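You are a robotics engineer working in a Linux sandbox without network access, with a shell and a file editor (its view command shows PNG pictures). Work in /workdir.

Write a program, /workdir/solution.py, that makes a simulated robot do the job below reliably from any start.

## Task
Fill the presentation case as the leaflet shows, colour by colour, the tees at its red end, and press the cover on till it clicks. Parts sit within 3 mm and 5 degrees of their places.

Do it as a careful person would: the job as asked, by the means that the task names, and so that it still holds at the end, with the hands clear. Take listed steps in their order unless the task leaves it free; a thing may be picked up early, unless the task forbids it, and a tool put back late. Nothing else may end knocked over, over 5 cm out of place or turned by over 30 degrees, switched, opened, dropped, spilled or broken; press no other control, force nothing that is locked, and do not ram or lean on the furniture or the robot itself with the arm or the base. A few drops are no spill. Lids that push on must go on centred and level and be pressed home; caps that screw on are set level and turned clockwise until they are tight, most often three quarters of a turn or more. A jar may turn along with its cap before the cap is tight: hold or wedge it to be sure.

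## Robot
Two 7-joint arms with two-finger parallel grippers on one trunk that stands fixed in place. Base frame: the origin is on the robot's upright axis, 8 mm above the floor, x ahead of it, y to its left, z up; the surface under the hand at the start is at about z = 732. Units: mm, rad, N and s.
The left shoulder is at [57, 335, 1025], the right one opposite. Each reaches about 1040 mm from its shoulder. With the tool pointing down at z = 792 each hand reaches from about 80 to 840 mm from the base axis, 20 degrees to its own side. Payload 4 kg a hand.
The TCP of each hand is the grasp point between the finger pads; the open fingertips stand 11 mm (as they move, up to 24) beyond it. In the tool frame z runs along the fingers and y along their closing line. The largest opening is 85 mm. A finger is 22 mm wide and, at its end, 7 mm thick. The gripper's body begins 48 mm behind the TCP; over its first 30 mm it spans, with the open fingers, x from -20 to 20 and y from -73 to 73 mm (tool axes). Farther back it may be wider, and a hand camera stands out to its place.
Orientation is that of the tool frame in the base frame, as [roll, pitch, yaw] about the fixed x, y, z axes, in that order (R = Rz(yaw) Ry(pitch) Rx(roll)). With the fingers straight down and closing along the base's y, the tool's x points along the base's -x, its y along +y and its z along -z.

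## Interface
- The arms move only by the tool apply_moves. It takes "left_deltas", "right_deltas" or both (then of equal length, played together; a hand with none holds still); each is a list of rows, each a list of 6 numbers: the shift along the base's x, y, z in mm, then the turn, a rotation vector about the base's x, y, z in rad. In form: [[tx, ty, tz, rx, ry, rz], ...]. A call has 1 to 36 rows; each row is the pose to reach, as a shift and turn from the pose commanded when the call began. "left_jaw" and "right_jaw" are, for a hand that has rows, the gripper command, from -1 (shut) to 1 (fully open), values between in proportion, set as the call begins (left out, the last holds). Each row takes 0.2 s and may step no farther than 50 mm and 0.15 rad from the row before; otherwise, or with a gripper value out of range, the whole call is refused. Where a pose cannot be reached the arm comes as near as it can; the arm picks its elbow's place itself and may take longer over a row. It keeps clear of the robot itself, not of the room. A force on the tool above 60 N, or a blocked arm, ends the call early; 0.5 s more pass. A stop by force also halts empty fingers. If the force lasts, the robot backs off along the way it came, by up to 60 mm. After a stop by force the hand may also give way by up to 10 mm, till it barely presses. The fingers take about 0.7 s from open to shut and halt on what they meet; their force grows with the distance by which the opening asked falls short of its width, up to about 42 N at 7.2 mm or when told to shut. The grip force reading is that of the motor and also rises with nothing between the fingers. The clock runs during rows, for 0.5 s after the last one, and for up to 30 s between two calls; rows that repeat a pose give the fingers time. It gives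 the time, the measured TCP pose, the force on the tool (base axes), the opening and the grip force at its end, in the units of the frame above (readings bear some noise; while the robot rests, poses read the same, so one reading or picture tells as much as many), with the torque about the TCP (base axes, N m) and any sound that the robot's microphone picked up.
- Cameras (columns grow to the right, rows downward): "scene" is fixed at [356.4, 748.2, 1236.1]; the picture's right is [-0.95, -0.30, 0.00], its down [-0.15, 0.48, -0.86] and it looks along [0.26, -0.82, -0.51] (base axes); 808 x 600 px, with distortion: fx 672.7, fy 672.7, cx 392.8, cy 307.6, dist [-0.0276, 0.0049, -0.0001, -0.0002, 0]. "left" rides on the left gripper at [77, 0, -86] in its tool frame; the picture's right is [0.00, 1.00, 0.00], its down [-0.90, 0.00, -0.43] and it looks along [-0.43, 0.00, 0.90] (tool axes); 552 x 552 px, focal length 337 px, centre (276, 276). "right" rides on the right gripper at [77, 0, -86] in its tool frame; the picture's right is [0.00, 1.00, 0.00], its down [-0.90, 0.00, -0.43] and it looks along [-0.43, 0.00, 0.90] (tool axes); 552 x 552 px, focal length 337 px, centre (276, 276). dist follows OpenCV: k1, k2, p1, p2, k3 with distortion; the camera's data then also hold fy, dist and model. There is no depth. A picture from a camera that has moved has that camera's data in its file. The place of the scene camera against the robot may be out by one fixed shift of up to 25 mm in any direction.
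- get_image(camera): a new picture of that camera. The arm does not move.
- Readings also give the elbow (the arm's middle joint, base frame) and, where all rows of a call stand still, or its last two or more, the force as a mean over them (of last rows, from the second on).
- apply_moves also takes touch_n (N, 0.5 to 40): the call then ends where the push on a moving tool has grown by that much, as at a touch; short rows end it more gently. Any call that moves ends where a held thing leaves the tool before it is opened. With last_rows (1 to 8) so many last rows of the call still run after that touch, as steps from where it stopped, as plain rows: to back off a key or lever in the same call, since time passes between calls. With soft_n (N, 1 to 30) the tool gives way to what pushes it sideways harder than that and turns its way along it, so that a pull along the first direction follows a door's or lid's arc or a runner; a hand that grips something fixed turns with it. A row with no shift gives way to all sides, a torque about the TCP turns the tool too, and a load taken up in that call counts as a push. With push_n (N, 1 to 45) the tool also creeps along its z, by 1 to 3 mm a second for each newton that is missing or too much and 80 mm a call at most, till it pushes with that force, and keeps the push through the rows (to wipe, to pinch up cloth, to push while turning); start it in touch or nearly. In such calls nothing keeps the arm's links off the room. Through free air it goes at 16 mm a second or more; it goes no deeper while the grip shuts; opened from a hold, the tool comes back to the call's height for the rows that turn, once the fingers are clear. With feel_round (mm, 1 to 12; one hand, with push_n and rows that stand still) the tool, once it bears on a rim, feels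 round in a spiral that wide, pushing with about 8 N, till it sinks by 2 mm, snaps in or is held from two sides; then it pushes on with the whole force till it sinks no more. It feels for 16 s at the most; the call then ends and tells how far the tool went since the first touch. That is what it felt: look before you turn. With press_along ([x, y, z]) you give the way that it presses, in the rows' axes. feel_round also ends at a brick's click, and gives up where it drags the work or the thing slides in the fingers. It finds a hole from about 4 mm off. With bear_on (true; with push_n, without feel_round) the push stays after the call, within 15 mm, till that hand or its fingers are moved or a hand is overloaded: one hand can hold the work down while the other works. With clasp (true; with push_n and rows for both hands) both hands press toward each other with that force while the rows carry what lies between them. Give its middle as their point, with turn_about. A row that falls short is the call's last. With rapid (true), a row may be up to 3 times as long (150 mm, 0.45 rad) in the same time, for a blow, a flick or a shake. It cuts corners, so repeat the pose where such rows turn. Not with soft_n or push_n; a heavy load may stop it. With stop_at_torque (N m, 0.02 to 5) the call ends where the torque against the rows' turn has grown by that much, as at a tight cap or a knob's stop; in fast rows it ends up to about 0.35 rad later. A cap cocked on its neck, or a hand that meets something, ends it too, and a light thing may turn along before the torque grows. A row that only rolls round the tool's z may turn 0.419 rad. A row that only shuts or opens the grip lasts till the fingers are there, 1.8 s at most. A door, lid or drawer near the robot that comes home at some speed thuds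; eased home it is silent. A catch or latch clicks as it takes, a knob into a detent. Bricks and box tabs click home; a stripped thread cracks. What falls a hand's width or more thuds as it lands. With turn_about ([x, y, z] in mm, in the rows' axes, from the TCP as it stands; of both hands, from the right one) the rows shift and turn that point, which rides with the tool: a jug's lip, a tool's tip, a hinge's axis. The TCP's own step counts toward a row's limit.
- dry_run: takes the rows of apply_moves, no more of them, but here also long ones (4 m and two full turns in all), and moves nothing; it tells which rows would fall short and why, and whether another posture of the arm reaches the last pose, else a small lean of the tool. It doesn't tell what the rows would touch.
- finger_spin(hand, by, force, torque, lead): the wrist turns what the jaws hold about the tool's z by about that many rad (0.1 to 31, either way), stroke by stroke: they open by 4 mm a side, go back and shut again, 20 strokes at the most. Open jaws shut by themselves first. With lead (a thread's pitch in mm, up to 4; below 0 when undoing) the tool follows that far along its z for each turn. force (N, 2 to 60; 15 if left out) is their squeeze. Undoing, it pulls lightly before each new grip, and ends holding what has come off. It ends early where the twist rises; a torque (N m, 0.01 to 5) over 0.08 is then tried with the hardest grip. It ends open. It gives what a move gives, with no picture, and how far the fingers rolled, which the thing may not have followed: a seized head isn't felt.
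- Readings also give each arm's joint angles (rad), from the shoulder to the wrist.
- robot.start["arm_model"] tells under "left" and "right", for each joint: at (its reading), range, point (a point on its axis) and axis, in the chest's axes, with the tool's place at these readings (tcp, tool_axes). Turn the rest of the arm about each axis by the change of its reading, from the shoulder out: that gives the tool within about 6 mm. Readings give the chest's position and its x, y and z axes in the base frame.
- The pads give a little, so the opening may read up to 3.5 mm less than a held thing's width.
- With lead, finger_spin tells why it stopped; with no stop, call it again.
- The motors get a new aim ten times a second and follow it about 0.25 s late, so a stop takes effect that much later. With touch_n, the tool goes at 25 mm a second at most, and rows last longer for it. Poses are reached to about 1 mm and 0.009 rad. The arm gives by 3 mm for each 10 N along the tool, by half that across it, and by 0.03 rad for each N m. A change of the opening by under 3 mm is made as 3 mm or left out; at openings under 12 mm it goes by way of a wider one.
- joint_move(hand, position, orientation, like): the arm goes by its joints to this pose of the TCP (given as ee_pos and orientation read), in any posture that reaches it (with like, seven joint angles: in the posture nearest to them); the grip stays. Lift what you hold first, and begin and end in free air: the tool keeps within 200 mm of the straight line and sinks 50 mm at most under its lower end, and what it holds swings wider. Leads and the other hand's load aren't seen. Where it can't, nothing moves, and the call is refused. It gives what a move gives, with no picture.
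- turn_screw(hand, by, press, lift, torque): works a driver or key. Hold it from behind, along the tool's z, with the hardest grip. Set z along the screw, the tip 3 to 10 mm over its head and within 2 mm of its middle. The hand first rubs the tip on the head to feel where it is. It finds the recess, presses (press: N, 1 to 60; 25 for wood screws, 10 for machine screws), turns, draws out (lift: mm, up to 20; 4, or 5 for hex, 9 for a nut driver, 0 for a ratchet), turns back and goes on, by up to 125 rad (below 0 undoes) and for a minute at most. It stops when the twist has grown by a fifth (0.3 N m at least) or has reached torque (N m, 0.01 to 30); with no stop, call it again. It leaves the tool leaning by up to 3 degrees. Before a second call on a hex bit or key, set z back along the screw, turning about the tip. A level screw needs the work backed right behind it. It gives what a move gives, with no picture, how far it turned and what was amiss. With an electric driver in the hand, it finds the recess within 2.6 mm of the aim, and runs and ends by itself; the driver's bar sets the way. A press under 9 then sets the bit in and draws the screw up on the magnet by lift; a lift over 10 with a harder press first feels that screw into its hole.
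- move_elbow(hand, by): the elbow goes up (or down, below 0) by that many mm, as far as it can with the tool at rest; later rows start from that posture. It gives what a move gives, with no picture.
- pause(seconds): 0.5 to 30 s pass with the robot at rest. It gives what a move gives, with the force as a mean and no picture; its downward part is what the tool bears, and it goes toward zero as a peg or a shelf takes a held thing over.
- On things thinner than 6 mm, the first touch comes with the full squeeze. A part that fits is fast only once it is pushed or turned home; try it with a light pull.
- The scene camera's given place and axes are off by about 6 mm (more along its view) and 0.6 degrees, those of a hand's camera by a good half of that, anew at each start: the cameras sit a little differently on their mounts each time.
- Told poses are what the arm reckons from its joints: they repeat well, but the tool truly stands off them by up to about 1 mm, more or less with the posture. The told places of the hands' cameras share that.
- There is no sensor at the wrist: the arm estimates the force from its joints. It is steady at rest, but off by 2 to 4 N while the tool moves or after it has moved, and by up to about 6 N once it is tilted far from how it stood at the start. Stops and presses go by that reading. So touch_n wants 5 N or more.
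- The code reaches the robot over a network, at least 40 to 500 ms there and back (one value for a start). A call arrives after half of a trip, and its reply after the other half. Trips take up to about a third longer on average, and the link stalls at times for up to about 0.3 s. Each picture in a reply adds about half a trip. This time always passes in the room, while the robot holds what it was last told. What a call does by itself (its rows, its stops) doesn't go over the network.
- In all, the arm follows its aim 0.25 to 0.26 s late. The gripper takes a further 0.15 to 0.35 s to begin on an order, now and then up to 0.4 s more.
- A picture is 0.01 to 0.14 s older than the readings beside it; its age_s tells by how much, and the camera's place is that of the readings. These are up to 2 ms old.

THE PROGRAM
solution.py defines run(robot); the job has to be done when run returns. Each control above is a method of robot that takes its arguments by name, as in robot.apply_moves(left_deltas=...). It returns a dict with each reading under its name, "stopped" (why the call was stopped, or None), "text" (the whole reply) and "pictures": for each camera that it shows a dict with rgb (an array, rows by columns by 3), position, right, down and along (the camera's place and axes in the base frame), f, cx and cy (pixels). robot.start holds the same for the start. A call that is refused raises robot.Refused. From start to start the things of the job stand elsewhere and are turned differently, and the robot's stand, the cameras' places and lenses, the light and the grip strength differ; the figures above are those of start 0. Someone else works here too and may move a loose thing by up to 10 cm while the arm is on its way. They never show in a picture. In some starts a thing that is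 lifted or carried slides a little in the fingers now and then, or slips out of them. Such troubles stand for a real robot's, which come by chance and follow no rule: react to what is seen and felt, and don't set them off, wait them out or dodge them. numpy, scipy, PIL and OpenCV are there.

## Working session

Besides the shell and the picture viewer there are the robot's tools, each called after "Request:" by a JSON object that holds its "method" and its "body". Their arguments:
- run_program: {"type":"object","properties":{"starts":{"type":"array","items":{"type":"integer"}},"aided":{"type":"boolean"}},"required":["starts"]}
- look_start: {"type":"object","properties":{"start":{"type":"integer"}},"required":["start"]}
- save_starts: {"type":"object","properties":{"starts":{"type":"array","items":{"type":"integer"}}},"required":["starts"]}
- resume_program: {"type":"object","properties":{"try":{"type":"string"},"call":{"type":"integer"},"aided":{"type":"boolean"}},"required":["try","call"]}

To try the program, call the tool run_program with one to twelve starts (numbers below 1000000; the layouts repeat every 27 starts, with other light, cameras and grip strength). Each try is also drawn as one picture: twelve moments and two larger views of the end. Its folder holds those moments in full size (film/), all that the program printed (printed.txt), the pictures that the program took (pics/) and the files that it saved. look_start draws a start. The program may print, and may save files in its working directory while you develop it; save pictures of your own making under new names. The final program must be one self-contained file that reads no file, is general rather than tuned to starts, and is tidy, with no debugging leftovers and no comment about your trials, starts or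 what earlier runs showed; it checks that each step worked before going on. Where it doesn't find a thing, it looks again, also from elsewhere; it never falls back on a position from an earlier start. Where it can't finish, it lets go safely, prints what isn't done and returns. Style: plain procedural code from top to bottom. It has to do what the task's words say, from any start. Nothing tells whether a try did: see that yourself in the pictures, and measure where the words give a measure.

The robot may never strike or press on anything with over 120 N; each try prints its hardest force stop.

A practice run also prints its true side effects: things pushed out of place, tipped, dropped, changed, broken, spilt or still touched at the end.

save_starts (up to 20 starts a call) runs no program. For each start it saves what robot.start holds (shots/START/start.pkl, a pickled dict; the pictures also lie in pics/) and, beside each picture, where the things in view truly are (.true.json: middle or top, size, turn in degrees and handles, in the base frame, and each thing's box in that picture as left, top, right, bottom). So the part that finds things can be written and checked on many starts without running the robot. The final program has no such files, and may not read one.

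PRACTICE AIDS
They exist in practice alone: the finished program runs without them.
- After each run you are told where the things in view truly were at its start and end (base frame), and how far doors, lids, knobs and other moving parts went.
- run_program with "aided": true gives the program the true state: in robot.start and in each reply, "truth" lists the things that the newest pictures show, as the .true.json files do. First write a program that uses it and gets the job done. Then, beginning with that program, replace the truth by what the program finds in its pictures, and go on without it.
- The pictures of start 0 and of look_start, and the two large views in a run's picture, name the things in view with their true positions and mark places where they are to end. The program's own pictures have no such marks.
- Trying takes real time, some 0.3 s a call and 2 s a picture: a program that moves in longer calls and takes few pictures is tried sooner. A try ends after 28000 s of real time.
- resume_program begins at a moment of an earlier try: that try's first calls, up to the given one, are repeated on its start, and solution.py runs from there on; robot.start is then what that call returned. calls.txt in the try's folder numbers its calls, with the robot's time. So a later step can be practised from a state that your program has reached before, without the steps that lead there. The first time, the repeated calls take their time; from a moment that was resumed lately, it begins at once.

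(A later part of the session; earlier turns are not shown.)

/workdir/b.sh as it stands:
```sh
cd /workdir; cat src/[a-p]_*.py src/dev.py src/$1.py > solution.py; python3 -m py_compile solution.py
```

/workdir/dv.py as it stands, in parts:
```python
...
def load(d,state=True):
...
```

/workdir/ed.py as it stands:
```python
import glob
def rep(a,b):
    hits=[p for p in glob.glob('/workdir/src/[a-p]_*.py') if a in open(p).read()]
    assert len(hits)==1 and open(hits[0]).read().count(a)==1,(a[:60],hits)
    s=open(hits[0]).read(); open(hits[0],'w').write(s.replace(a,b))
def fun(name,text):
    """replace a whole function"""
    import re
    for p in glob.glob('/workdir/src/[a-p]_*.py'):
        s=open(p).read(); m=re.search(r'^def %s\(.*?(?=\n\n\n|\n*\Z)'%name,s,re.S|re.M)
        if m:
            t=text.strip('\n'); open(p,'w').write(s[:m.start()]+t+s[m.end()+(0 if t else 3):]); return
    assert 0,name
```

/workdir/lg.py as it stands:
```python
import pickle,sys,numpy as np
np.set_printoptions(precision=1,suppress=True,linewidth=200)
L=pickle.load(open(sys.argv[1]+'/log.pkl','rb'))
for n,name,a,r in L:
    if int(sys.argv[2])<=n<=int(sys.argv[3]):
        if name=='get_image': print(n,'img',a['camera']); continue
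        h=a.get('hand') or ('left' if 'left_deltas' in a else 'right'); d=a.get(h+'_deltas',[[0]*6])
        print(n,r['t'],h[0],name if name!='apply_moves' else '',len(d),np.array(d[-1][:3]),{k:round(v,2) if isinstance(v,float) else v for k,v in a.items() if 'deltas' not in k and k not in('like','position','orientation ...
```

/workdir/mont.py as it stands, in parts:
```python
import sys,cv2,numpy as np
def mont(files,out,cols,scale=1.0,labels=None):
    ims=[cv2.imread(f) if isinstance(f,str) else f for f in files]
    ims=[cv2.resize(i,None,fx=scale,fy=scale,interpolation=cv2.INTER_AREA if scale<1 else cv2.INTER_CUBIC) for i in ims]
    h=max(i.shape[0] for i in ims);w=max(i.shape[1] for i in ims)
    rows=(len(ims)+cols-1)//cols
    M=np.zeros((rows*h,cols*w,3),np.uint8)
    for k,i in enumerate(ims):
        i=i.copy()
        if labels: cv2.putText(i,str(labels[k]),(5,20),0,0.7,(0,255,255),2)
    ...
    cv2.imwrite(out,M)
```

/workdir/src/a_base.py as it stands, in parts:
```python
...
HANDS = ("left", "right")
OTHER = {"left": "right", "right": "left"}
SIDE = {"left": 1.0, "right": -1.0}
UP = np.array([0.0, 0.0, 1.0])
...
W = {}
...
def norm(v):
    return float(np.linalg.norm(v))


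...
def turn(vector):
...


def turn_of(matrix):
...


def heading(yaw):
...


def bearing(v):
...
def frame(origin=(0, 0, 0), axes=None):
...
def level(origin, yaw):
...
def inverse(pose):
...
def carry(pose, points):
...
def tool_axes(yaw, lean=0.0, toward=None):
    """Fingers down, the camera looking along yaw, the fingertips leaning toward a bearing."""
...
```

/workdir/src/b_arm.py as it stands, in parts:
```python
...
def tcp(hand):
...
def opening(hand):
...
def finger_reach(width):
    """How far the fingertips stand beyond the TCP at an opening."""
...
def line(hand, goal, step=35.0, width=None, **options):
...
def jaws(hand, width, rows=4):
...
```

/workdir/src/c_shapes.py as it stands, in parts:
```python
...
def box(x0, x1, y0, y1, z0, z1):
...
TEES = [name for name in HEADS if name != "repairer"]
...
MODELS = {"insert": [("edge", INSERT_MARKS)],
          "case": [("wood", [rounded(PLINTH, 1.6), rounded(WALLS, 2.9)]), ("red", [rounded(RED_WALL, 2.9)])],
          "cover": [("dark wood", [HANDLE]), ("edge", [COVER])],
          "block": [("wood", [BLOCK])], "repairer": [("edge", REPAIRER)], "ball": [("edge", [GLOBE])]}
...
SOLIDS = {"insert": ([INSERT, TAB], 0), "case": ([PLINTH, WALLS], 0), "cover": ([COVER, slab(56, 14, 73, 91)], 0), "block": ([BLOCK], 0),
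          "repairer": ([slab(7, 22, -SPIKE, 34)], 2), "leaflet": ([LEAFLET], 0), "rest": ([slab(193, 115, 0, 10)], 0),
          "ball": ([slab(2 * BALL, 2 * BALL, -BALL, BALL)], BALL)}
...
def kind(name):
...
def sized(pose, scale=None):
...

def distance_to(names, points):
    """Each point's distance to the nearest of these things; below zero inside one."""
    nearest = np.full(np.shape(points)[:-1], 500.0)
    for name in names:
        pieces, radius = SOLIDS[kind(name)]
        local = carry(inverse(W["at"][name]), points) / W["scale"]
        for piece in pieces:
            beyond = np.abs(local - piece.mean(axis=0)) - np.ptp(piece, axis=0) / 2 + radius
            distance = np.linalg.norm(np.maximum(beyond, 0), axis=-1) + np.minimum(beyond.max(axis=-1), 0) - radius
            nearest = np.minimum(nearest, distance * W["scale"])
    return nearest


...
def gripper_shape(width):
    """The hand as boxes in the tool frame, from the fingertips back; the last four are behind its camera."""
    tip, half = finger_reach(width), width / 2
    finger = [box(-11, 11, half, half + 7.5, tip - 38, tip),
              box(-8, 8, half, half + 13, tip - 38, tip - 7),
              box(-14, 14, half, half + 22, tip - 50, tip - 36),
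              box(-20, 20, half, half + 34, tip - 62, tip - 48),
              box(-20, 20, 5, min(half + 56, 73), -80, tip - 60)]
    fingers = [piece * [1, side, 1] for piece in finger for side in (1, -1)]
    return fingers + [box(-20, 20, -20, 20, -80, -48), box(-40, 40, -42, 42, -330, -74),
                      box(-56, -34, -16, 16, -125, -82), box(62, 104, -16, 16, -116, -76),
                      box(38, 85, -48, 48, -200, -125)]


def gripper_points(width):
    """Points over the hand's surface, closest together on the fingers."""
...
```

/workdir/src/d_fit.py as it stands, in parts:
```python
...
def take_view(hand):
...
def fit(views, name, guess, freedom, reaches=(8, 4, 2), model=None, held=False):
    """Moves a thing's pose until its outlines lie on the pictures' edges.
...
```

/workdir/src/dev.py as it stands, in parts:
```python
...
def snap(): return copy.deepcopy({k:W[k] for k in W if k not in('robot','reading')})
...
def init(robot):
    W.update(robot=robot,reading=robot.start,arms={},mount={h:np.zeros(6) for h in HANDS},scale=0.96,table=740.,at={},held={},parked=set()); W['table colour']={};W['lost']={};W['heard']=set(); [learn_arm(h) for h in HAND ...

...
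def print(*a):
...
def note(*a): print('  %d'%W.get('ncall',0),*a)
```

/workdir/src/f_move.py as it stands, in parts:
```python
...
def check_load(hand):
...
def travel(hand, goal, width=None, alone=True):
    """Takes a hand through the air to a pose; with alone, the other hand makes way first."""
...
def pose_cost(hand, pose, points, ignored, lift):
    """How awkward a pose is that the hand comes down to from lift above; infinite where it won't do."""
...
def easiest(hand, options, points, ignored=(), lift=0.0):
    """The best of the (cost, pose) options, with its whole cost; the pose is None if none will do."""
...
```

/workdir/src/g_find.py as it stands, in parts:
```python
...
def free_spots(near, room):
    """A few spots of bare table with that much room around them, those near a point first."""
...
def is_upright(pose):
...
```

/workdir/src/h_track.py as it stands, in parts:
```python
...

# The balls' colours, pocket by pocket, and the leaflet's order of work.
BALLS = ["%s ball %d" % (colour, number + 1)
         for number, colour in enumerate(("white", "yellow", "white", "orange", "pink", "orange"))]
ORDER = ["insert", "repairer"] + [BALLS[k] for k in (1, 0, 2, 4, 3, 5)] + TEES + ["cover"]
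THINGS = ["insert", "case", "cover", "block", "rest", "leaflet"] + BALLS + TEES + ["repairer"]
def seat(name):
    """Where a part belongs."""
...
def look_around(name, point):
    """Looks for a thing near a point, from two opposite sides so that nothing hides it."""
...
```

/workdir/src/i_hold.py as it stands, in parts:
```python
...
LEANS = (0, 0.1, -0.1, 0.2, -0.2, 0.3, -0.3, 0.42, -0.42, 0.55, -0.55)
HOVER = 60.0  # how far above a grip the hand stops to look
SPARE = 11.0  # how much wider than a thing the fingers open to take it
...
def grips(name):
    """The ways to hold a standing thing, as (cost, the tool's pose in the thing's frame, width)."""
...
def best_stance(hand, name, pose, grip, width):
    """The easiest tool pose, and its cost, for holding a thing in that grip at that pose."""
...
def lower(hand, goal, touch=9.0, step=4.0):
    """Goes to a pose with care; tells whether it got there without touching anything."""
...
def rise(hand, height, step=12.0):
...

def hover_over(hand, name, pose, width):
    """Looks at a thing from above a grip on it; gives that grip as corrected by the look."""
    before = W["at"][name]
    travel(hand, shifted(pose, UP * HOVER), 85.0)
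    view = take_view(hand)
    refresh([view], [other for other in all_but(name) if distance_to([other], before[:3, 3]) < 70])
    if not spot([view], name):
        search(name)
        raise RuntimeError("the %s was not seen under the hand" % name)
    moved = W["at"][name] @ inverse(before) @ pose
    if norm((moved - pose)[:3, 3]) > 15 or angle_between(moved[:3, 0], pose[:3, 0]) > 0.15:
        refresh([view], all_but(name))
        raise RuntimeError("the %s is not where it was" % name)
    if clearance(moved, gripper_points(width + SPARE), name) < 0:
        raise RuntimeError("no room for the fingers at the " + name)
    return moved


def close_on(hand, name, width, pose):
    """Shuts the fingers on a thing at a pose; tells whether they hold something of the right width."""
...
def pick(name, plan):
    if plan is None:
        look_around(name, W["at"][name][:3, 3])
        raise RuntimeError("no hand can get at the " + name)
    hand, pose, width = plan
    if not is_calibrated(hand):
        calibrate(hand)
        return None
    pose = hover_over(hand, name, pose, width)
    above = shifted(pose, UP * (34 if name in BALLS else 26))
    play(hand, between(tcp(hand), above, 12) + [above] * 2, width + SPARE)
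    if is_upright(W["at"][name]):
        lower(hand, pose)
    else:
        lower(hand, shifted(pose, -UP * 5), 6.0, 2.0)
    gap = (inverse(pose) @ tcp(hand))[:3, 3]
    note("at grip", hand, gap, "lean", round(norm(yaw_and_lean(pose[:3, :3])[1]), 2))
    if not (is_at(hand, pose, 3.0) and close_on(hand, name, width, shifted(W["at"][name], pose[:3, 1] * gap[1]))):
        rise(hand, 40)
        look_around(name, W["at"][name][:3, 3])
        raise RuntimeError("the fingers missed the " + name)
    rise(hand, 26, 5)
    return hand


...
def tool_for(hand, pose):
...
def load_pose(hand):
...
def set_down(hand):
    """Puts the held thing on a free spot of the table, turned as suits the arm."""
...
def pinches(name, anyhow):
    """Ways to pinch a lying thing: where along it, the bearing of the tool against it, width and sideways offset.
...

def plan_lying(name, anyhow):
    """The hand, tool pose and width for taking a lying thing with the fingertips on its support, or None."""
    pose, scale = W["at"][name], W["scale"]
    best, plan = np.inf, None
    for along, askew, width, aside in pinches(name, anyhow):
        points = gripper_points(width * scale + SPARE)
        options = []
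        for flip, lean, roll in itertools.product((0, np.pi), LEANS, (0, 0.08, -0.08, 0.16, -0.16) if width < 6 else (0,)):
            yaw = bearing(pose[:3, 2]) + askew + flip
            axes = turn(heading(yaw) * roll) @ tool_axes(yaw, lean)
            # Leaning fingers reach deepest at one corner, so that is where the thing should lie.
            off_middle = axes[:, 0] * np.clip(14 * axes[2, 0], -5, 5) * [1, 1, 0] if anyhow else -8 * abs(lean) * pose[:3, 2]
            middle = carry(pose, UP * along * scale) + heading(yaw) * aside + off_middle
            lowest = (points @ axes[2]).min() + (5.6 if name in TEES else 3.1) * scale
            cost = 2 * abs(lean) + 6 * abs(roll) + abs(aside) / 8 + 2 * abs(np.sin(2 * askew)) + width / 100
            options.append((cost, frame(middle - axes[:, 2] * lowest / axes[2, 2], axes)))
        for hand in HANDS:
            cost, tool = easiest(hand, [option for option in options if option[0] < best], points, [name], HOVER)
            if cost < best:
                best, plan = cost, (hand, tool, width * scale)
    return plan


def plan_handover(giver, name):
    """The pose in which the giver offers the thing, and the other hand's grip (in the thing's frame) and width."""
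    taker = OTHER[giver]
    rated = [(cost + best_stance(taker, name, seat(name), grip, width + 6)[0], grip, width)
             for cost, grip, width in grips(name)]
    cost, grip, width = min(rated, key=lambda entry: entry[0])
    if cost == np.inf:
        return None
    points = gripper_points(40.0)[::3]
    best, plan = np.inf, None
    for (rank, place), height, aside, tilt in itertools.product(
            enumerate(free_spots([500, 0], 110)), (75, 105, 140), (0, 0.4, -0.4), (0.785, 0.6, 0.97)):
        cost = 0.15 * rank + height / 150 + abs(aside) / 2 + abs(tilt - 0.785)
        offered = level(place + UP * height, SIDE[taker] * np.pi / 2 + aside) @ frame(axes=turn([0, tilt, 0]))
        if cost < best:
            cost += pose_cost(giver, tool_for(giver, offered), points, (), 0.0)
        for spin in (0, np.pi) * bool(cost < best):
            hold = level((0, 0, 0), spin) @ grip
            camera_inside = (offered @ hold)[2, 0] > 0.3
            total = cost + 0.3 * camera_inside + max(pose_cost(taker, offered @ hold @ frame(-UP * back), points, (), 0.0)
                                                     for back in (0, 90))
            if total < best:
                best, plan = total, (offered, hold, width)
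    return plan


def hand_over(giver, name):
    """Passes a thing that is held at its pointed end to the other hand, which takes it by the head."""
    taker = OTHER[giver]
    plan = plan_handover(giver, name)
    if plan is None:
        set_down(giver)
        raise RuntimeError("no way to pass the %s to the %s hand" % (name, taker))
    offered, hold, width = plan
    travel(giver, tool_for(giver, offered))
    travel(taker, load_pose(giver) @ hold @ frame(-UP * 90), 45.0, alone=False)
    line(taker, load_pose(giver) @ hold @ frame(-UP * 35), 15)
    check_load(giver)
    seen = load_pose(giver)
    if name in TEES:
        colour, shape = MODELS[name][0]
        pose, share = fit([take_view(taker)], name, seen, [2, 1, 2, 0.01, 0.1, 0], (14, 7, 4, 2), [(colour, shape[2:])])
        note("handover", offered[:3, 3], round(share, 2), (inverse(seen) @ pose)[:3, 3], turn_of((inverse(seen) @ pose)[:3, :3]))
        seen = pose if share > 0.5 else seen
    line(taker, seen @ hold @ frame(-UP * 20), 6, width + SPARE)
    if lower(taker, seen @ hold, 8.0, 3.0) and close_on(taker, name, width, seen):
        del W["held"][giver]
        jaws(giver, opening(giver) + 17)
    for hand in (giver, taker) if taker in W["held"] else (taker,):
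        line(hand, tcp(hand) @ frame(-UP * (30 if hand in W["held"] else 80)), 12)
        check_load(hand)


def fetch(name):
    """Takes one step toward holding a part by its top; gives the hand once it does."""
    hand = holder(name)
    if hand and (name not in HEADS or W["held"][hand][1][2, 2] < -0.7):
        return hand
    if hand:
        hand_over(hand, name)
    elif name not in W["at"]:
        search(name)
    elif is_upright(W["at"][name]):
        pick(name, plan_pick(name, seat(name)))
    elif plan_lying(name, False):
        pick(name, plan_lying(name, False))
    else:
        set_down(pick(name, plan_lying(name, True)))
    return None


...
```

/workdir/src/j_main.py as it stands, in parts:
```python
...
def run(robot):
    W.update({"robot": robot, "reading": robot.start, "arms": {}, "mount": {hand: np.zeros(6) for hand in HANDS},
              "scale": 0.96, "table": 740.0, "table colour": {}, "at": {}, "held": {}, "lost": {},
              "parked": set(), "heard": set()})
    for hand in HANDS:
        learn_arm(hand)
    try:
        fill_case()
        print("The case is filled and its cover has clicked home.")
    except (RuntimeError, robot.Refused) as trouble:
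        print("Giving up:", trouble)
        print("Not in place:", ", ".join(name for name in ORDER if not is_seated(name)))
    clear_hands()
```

```bash
cd /workdir && cat > /tmp/e.py <<'E'
import sys; sys.path.insert(0,'/workdir')
from ed import *
fun('distance_to','''
def box_distance(piece, points, radius=0.0):
    beyond = np.abs(points - piece.mean(axis=0)) - np.ptp(piece, axis=0) / 2 + radius
    return np.linalg.norm(np.maximum(beyond, 0), axis=-1) + np.minimum(beyond.max(axis=-1), 0) - radius


def distance_to(names, points):
    """Each point's distance to the nearest of these things; below zero inside one."""
    nearest = np.full(np.shape(points)[:-1], 500.0)
    for name in names:
        pieces, radius = SOLIDS[kind(name)]
        local = carry(inverse(W["at"][name]), points) / W["scale"]
        for piece in pieces:
            nearest = np.minimum(nearest, box_distance(piece, local, radius) * W["scale"])
    return nearest
''')
rep("box(62, 104, -16, 16, -116, -76)","box(62, 104, -22, 22, -116, -76)")
fun('plan_handover','''
def hands_fit(giving, taking):
    """Tells whether two hands at these poses keep clear of each other, also while either backs off."""
    points = gripper_points(25.0)
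    margin = 0.12 * np.linalg.norm(points, axis=1)
    for given, taken in ((0, 0), (0, 45), (0, 90), (20, 0), (50, 0), (90, 0)):
        seen = carry(frame(UP * given) @ inverse(giving) @ taking @ frame(-UP * taken), points)
        if any(np.any(box_distance(piece, seen) < margin) for piece in gripper_shape(25.0)):
            return False
    return True


def plan_handover(giver, name):
    """The pose in which the giver offers the thing, and the other hand's grip (in the thing's frame) and width."""
    taker = OTHER[giver]
    holds = []
    for cost, grip, width in grips(name):
        cost += best_stance(taker, name, seat(name), grip, width + 6)[0]
        holds += [(cost + 0.3 * (hold[0, 0] < 0), hold, width) for hold in (grip, level((0, 0, 0), np.pi) @ grip)
                  if cost < np.inf and hands_fit(inverse(W["held"][giver][1]), hold)]
    points = gripper_points(40.0)[::3]

    def effort(hand, pose):
        if carry(pose, points)[:, 2].min() < W["table"] + 25:
            return np.inf
        return max(pose_cost(hand, pose @ frame(-UP * back), points, (), 0.0) for back in (0, 90))

    best, plan = np.inf, None
    for (rank, place), height, aside, tilt in itertools.product(
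            enumerate(free_spots([500, 0], 110)), (75, 105, 140), (0, 0.4, -0.4), (0.785, 0.6, 0.97, 0.45)):
        cost = 0.15 * rank + height / 150 + abs(aside) / 2 + abs(tilt - 0.785)
        offered = level(place + UP * height, SIDE[taker] * np.pi / 2 + aside) @ frame(axes=turn([0, tilt, 0]))
        if any(cost + extra < best for extra, _, _ in holds):
            cost += effort(giver, tool_for(giver, offered))
        for extra, hold, width in holds:
            total = cost + extra + effort(taker, offered @ hold) if cost + extra < best else np.inf
            if total < best:
                best, plan = total, (offered, hold, width)
    return plan
''')
fun('hand_over','''
def hand_over(giver, name):
    """Passes a thing that is held at its pointed end to the other hand, which takes it by the head."""
    taker = OTHER[giver]
    plan = plan_handover(giver, name)
    if plan is None:
        set_down(giver)
        raise RuntimeError("no way to pass the %s to the %s hand" % (name, taker))
    offered, hold, width = plan
    travel(giver, tool_for(giver, offered))
    travel(taker, load_pose(giver) @ hold @ frame(-UP * 90), 45.0, alone=False)
    line(taker, load_pose(giver) @ hold @ frame(-UP * 35), 15)
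    check_load(giver)
    seen = load_pose(giver)
    if name in TEES:
        colour, shape = MODELS[name][0]
        pose, share = fit([take_view(taker)], name, seen, [2, 1, 2, 0.01, 0.1, 0], (14, 7, 4, 2), [(colour, shape[2:])])
        note("handover", offered[:3, 3], round(share, 2), (inverse(seen) @ pose)[:3, 3], turn_of((inverse(seen) @ pose)[:3, :3]))
        seen = pose if share > 0.5 else seen
    line(taker, seen @ hold @ frame(-UP * 20), 6, width + SPARE)
    if lower(taker, seen @ hold, 8.0, 3.0) and close_on(taker, name, width, seen):
        del W["held"][giver]
        jaws(giver, opening(giver) + 17)
        back_off(giver, 90)
        back_off(taker, 50)
    else:
        back_off(taker, 90)
        check_load(giver)
        set_down(giver)
        raise RuntimeError("the %s hand didn't get the %s" % (taker, name))
''')
rep('''def hover_over(''','''def back_off(hand, distance):
    line(hand, tcp(hand) @ frame(-UP * distance), 12)
    check_load(hand)


def hover_over(''')
rep('''ORDER = ["insert", "repairer"] + [BALLS[k] for k in (1, 0, 2, 4, 3, 5)] + TEES + ["cover"]''','''ORDER = ["insert", "repairer"] + [BALLS[k] for k in (1, 0, 2, 4, 3, 5)] + [TEES[k] for k in (0, 2, 1, 3)] + ["cover"]''')
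rep('''# The balls' colours, pocket by pocket, and the leaflet's order of work.''','''# The balls' colours, pocket by pocket, and the leaflet's order of work; within a step, the tightest place comes early.''')
E
python3 /tmp/e.py; python3 lg.py runs/018_start4 234 246 | cut -c1-250; python3 lg.py runs/018_start17 224 236 | cut -c1-200; python3 - <<'E'
import pickle,glob
for f in sorted(glob.glob('/workdir/runs/01[3-8]*/log.pkl')):
    L=pickle.load(open(f,'rb'))
    for n,name,a,r in L:
        if 'left the tool' in r['text']: print(f[14:25],n,[k for k in a if 'deltas' in k],r['stopped'][:100],r['left_grip_width'],r['left_grip_force'],r['right_grip_width'],r['right_grip_force'])
E
```

```text
234 489.2 r  4 [0. 0. 0.] {'right_jaw': -1.0} [624.5, -161.1, 770.4] F [0.0, -1.0, 1.7] w 5.3 44.0 
235 491.2 r  7 [ 0.  0. 26.] {} [624.5, -160.6, 796.2] F [-1.4, 0.0, -0.3] w 5.3 44.7 
236 498.3 r  22 [-231.9  186.6   59.3] {} [392.8, 25.9, 855.5] F [1.7, -2.7, -0.7] w 5.3 44.8 
237 499.6 r  4 [-21.9  17.6 -31.4] {} [370.6, 43.5, 824.4] F [-0.5, -1.2, 1.2] w 5.3 0.3 
238 500.4 l  22 [   8.9 -237.2    0. ] {'left_jaw': 0.06} [400.5, 493.3, 1015.6] F [-2.2, 0.7, 1.9] w 50.2 2.1 stopped in row 2 (right hand): the held thing left the tool; the commanded pose is now the measured one
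239 501.3 l  2 [0. 0. 0.] {} [400.6, 493.4, 1015.6] F [-2.2, 0.6, 2.0] w 45.2 0.0 
240 514.0 l joint_move 1 [0 0 0] {'hand': 'left'} [412.9, 143.2, 1005.9] F [0.5, 0.8, 0.4] w 45.2 0.0 
241 515.6 l  5 [   0.2    0.1 -100.4] {'left_jaw': 0.06} [413.3, 143.3, 904.8] F [-1.0, -1.6, -0.6] w 45.2 0.1 
242 517.2 l  5 [-15.2 -35.8 -38.3] {} [398.2, 107.3, 867.3] F [0.0, -0.7, -1.7] w 45.2 0.1 
243 522.5 r  18 [  29.1 -543.5  191. ] {} [399.6, -500.7, 1015.6] F [0.8, -1.5, 0.0] w 0.0 37.9 
244 527.5 l  22 [ -56.4 -174.4  107.8] {'left_jaw': 1.0} [341.7, -66.9, 974.7] F [1.5, -0.2, -0.1] w 85.1 0.0 
245 529.2 l  5 [-11.9 -37.5   0.6] {'left_jaw': 1.0} [330.2, -104.3, 975.1] F [0.4, -1.4, 0.9] w 85.1 0.0 
246 img left
224 img left
225 486.0 l  18 [-316.3  466.7  140.2] {} [399.7, 499.6, 1019.7] F [-2.0, -0.7, 0.5] w 85.2 0.1 
226 490.5 r  17 [ 422.9  188.2 -181.8] {'right_jaw': 1.0} [822.3, -311.5, 837.5] F [-1.1, -0.8, 2.7] w 85.2 0.0 
227 img right
228 492.6 r  5 [ -2.2  -0.2 -33.8] {'right_jaw': -0.63} [821.0, -311.6, 804.6] F [-1.5, -0.7, 1.3] w 15.9 0.0 
229 496.8 r  17 [ -0.9  -0.1 -31.9] {'touch_n': 6.0} [820.0, -311.9, 777.4] F [-0.8, -2.0, 4.0] w 16.5 0.3 stopped in row 17 (right hand): the force on the tool changed by as much as was asked; the co
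230 498.9 r  4 [0. 0. 0.] {'right_jaw': -1.0} [820.1, -311.8, 777.4] F [-0.3, -2.1, 3.4] w 0.0 30.6 
231 500.8 r  4 [0. 0. 0.] {'right_jaw': -0.63} [820.1, -311.8, 777.4] F [-0.4, -1.8, 3.3] w 15.9 0.1 
232 502.5 r  5 [ 0.  0. 40.] {} [819.8, -312.0, 817.0] F [-0.9, -1.2, -0.4] w 15.9 0.2 
233 505.1 r  9 [-76.5 117.3 163.6] {'right_jaw': 1.0} [743.8, -194.1, 981.2] F [-0.1, -2.2, 2.6] w 85.2 0.1 
234 img right
235 508.4 r  9 [  79.4 -125.7 -145.2] {'right_jaw': 1.0} [823.0, -319.8, 835.3] F [-2.0, -0.8, 1.8] w 85.2 0.1 
236 img right
013_start0/ 231 ['left_deltas'] stopped in row 6 (left hand): the held thing left the tool; the commanded pose is now the measured o 0.0 33.5 21.9 0.0
013_start0/ 316 ['right_deltas'] stopped in row 15 (right hand): the held thing left the tool; the commanded pose is now the measured 85.2 0.1 0.0 33.5
013_start4/ 327 ['right_deltas'] stopped in row 14 (right hand): the held thing left the tool; the commanded pose is now the measured 85.1 0.1 0.0 36.8
016_start4/ 33 ['left_deltas'] stopped in row 12 (left hand): the held thing left the tool; the commanded pose is now the measured  0.0 35.2 85.1 0.1
018_start4/ 238 ['left_deltas'] stopped in row 2 (right hand): the held thing left the tool; the commanded pose is now the measured  50.2 2.1 0.0 37.9
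```

```bash
cd /workdir && cat > /tmp/e.py <<'E'
import sys,re,glob; sys.path.insert(0,'/workdir')
from ed import *
fun('check_load','''
def check_load():
    for hand in list(W["held"]):
        if opening(hand) < 1.0 or "left the tool" in (W["reading"].get("stopped") or ""):
            name, _ = W["held"].pop(hand)
            W["lost"][name] = np.r_[tcp(hand)[:2, 3], W["table"]]
            raise RuntimeError("the %s has left the fingers" % name)
''')
for p in glob.glob('/workdir/src/*.py'):
    s=open(p).read(); open(p,'w').write(re.sub(r'check_load\((hand|giver|h)\)','check_load()',s))
fun('plan_lying','''
def pinch_pose(name, points, place, aside, axes, yaw, anyhow):
    """The tool's pose over a place along a lying thing, with the fingertips on what it lies on."""
    pose = W["at"][name]
    # Leaning fingers reach deepest at one corner, and must not lean on a tee's collar.
    off_middle = (axes[:, 0] * np.clip(14 * axes[2, 0], -5, 5) * [1, 1, 0] if anyhow
                  else 9 * min(axes[:, 2] @ pose[:3, 2], 0) * pose[:3, 2])
    middle = carry(sized(pose), UP * place) + heading(yaw) * aside + off_middle
    lowest = (points @ axes[2]).min() + (5.6 if name in TEES else 3.1) * W["scale"]
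    return frame(middle - axes[:, 2] * lowest / axes[2, 2], axes)


def plan_lying(name, anyhow):
    """The hand, tool pose and width for taking a lying thing, or None."""
    pose, scale = W["at"][name], W["scale"]
    spike = carry(sized(pose), [UP * -13, UP * -6])
    best, plan = np.inf, None
    for place, askew, width, aside in pinches(name, anyhow):
        points = gripper_points(width * scale + SPARE)
        options = []
        for flip, lean, roll in itertools.product((0, np.pi), LEANS, (0, 0.08, -0.08, 0.16, -0.16) if width < 6 else (0,)):
            yaw = bearing(pose[:3, 2]) + askew + flip
            tool = pinch_pose(name, points, place, aside, turn(heading(yaw) * roll) @ tool_axes(yaw, lean), yaw, anyhow)
            cost = 2 * abs(lean) + 6 * abs(roll) + abs(aside) / 8 + 2 * abs(np.sin(2 * askew)) + width / 100
            if width > 6 or carry(inverse(tool), spike)[:, 2].min() < finger_reach(width) - 1.7:
                options.append((cost + 0.1 * flip * (not anyhow), tool))
        for hand in HANDS:
            cost, tool = easiest(hand, [option for option in options if option[0] < best], points, [name], HOVER)
            if cost < best:
                best, plan = cost, (hand, tool, width * scale)
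    return plan


def take_lying(name):
    """Pinches a lying thing at its pointed end; where that won't do or has failed, moves it to a free spot first."""
    anyhow = name in W["missed"]
    plan = plan_lying(name, anyhow)
    if plan is None:
        anyhow = not anyhow
        plan = plan_lying(name, anyhow)
    hand = pick(name, plan)
    if hand and anyhow:
        set_down(hand)
''')
rep('''    elif plan_lying(name, False):
        pick(name, plan_lying(name, False))
    else:
        set_down(pick(name, plan_lying(name, True)))
''','''    else:
        take_lying(name)
''')
rep('''        rise(hand, 40)
        look_around(name, W["at"][name][:3, 3])
        raise RuntimeError("the fingers missed the " + name)
''','''        W["missed"] ^= {name}
        rise(hand, 40)
        look_around(name, W["at"][name][:3, 3])
        raise RuntimeError("the fingers missed the " + name)
    W["missed"].discard(name)
''')
rep('''"parked": set(), "heard": set()})''','''"missed": set(), "parked": set(), "heard": set()})''')
s=open('/workdir/src/dev.py').read(); open('/workdir/src/dev.py','w').write(s.replace("W['heard']=set();","W['heard']=set();W['missed']=set();"))
E
python3 /tmp/e.py; sh b.sh x5; cat > t13.py <<'E'
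from dv import *
import sys
for d in sys.argv[1:]:
    vs=load(d); SN=pickle.load(open(d+'/snap.pkl','rb'))
    c=[int(l.split()[0]) for l in open(d+'/notes.txt') if '===== yellow tee' in l][0]
    for name in ('blue tee','red tee'):
        W.update(copy.deepcopy(SN[c])); t=time.process_time()
        if name not in W['at'] or is_upright(W['at'][name]): print(d,name,'n/a'); continue
        p=plan_lying(name,False); t1=time.process_time()
        if p is None: print(d,name,'relay',plan_lying(name,True) is not None); continue
        h,tool,w=p; W['held'][h]=(name,inverse(tool)@W['at'].pop(name)); q=plan_handover(h,name); g=inverse(W['held'][h][1])
        print(d[5:],name,h,'lean',round(g[2,2],2),'cam',round(g[2,0],1),'roll',round(tool[2,1],2),None if q is None else (q[0][:3,3].round(),round(np.arccos(q[0][2,2]),2),'taker',q[1][0,[0,2]]),round(t1-t,1),round(time.process_time()-t1,1))
E
python3 t13.py runs/018* runs/016_start{0,7}
```

```text
018_start1 blue tee right lean -0.0 cam 1.0 roll 0.0 (array([535.,  75., 824.]), np.float64(0.78), 'taker', array([1., 0.])) 0.0 1.9
018_start1 red tee right lean -0.0 cam -1.0 roll 0.0 (array([535.,  75., 824.]), np.float64(0.78), 'taker', array([1., 0.])) 0.0 1.9
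018_start13 blue tee right lean 0.3 cam -1.0 roll 0.0 (array([385., 130., 813.]), np.float64(0.97), 'taker', array([1., 0.])) 0.0 1.5
018_start13 red tee right lean -0.0 cam -1.0 roll 0.0 (array([455., 150., 813.]), np.float64(0.78), 'taker', array([1., 0.])) 0.1 1.6
018_start16 blue tee left lean -0.2 cam -1.0 roll -0.0 (array([ 370., -120.,  817.]), np.float64(0.78), 'taker', array([1., 0.])) 0.0 2.0
runs/018_start16 red tee relay True
018_start17 blue tee right lean -0.52 cam 0.9 roll -0.0 (array([415., -20., 824.]), np.float64(0.78), 'taker', array([ 0.96, -0.3 ])) 0.1 0.9
runs/018_start17 red tee relay True
018_start2 blue tee right lean -0.2 cam -1.0 roll 0.0 (array([460., 255., 817.]), np.float64(0.78), 'taker', array([1., 0.])) 0.0 2.1
018_start2 red tee left lean -0.52 cam -0.9 roll -0.08 (array([460., 255., 817.]), np.float64(0.78), 'taker', array([1. , 0.1])) 0.3 2.0
018_start22 blue tee right lean -0.2 cam -1.0 roll 0.0 (array([470., 100., 811.]), np.float64(0.78), 'taker', array([ 0.98, -0.2 ])) 0.0 0.8
018_start22 red tee right lean 0.1 cam -1.0 roll -0.16 (array([470., 100., 811.]), np.float64(0.78), 'taker', array([ 0.98, -0.2 ])) 0.0 0.7
018_start3 blue tee right lean -0.0 cam 1.0 roll 0.0 (array([550., 170., 815.]), np.float64(0.78), 'taker', array([1., 0.])) 0.0 1.9
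018_start3 red tee right lean -0.0 cam -1.0 roll 0.08 (array([365.,  60., 815.]), np.float64(0.78), 'taker', array([1., 0.])) 0.0 1.9
018_start4 blue tee right lean -0.0 cam -1.0 roll 0.0 (array([380.,  65., 820.]), np.float64(0.78), 'taker', array([1., 0.])) 0.0 1.9
runs/018_start4 red tee relay True
016_start0 blue tee right lean -0.0 cam -1.0 roll 0.0 (array([670.,  35., 807.]), np.float64(0.78), 'taker', array([1., 0.])) 0.0 1.7
016_start0 red tee right lean -0.0 cam 1.0 roll 0.0 (array([670.,  35., 807.]), np.float64(0.78), 'taker', array([1., 0.])) 0.0 1.7
runs/016_start7 blue tee relay True
runs/016_start7 red tee n/a
```

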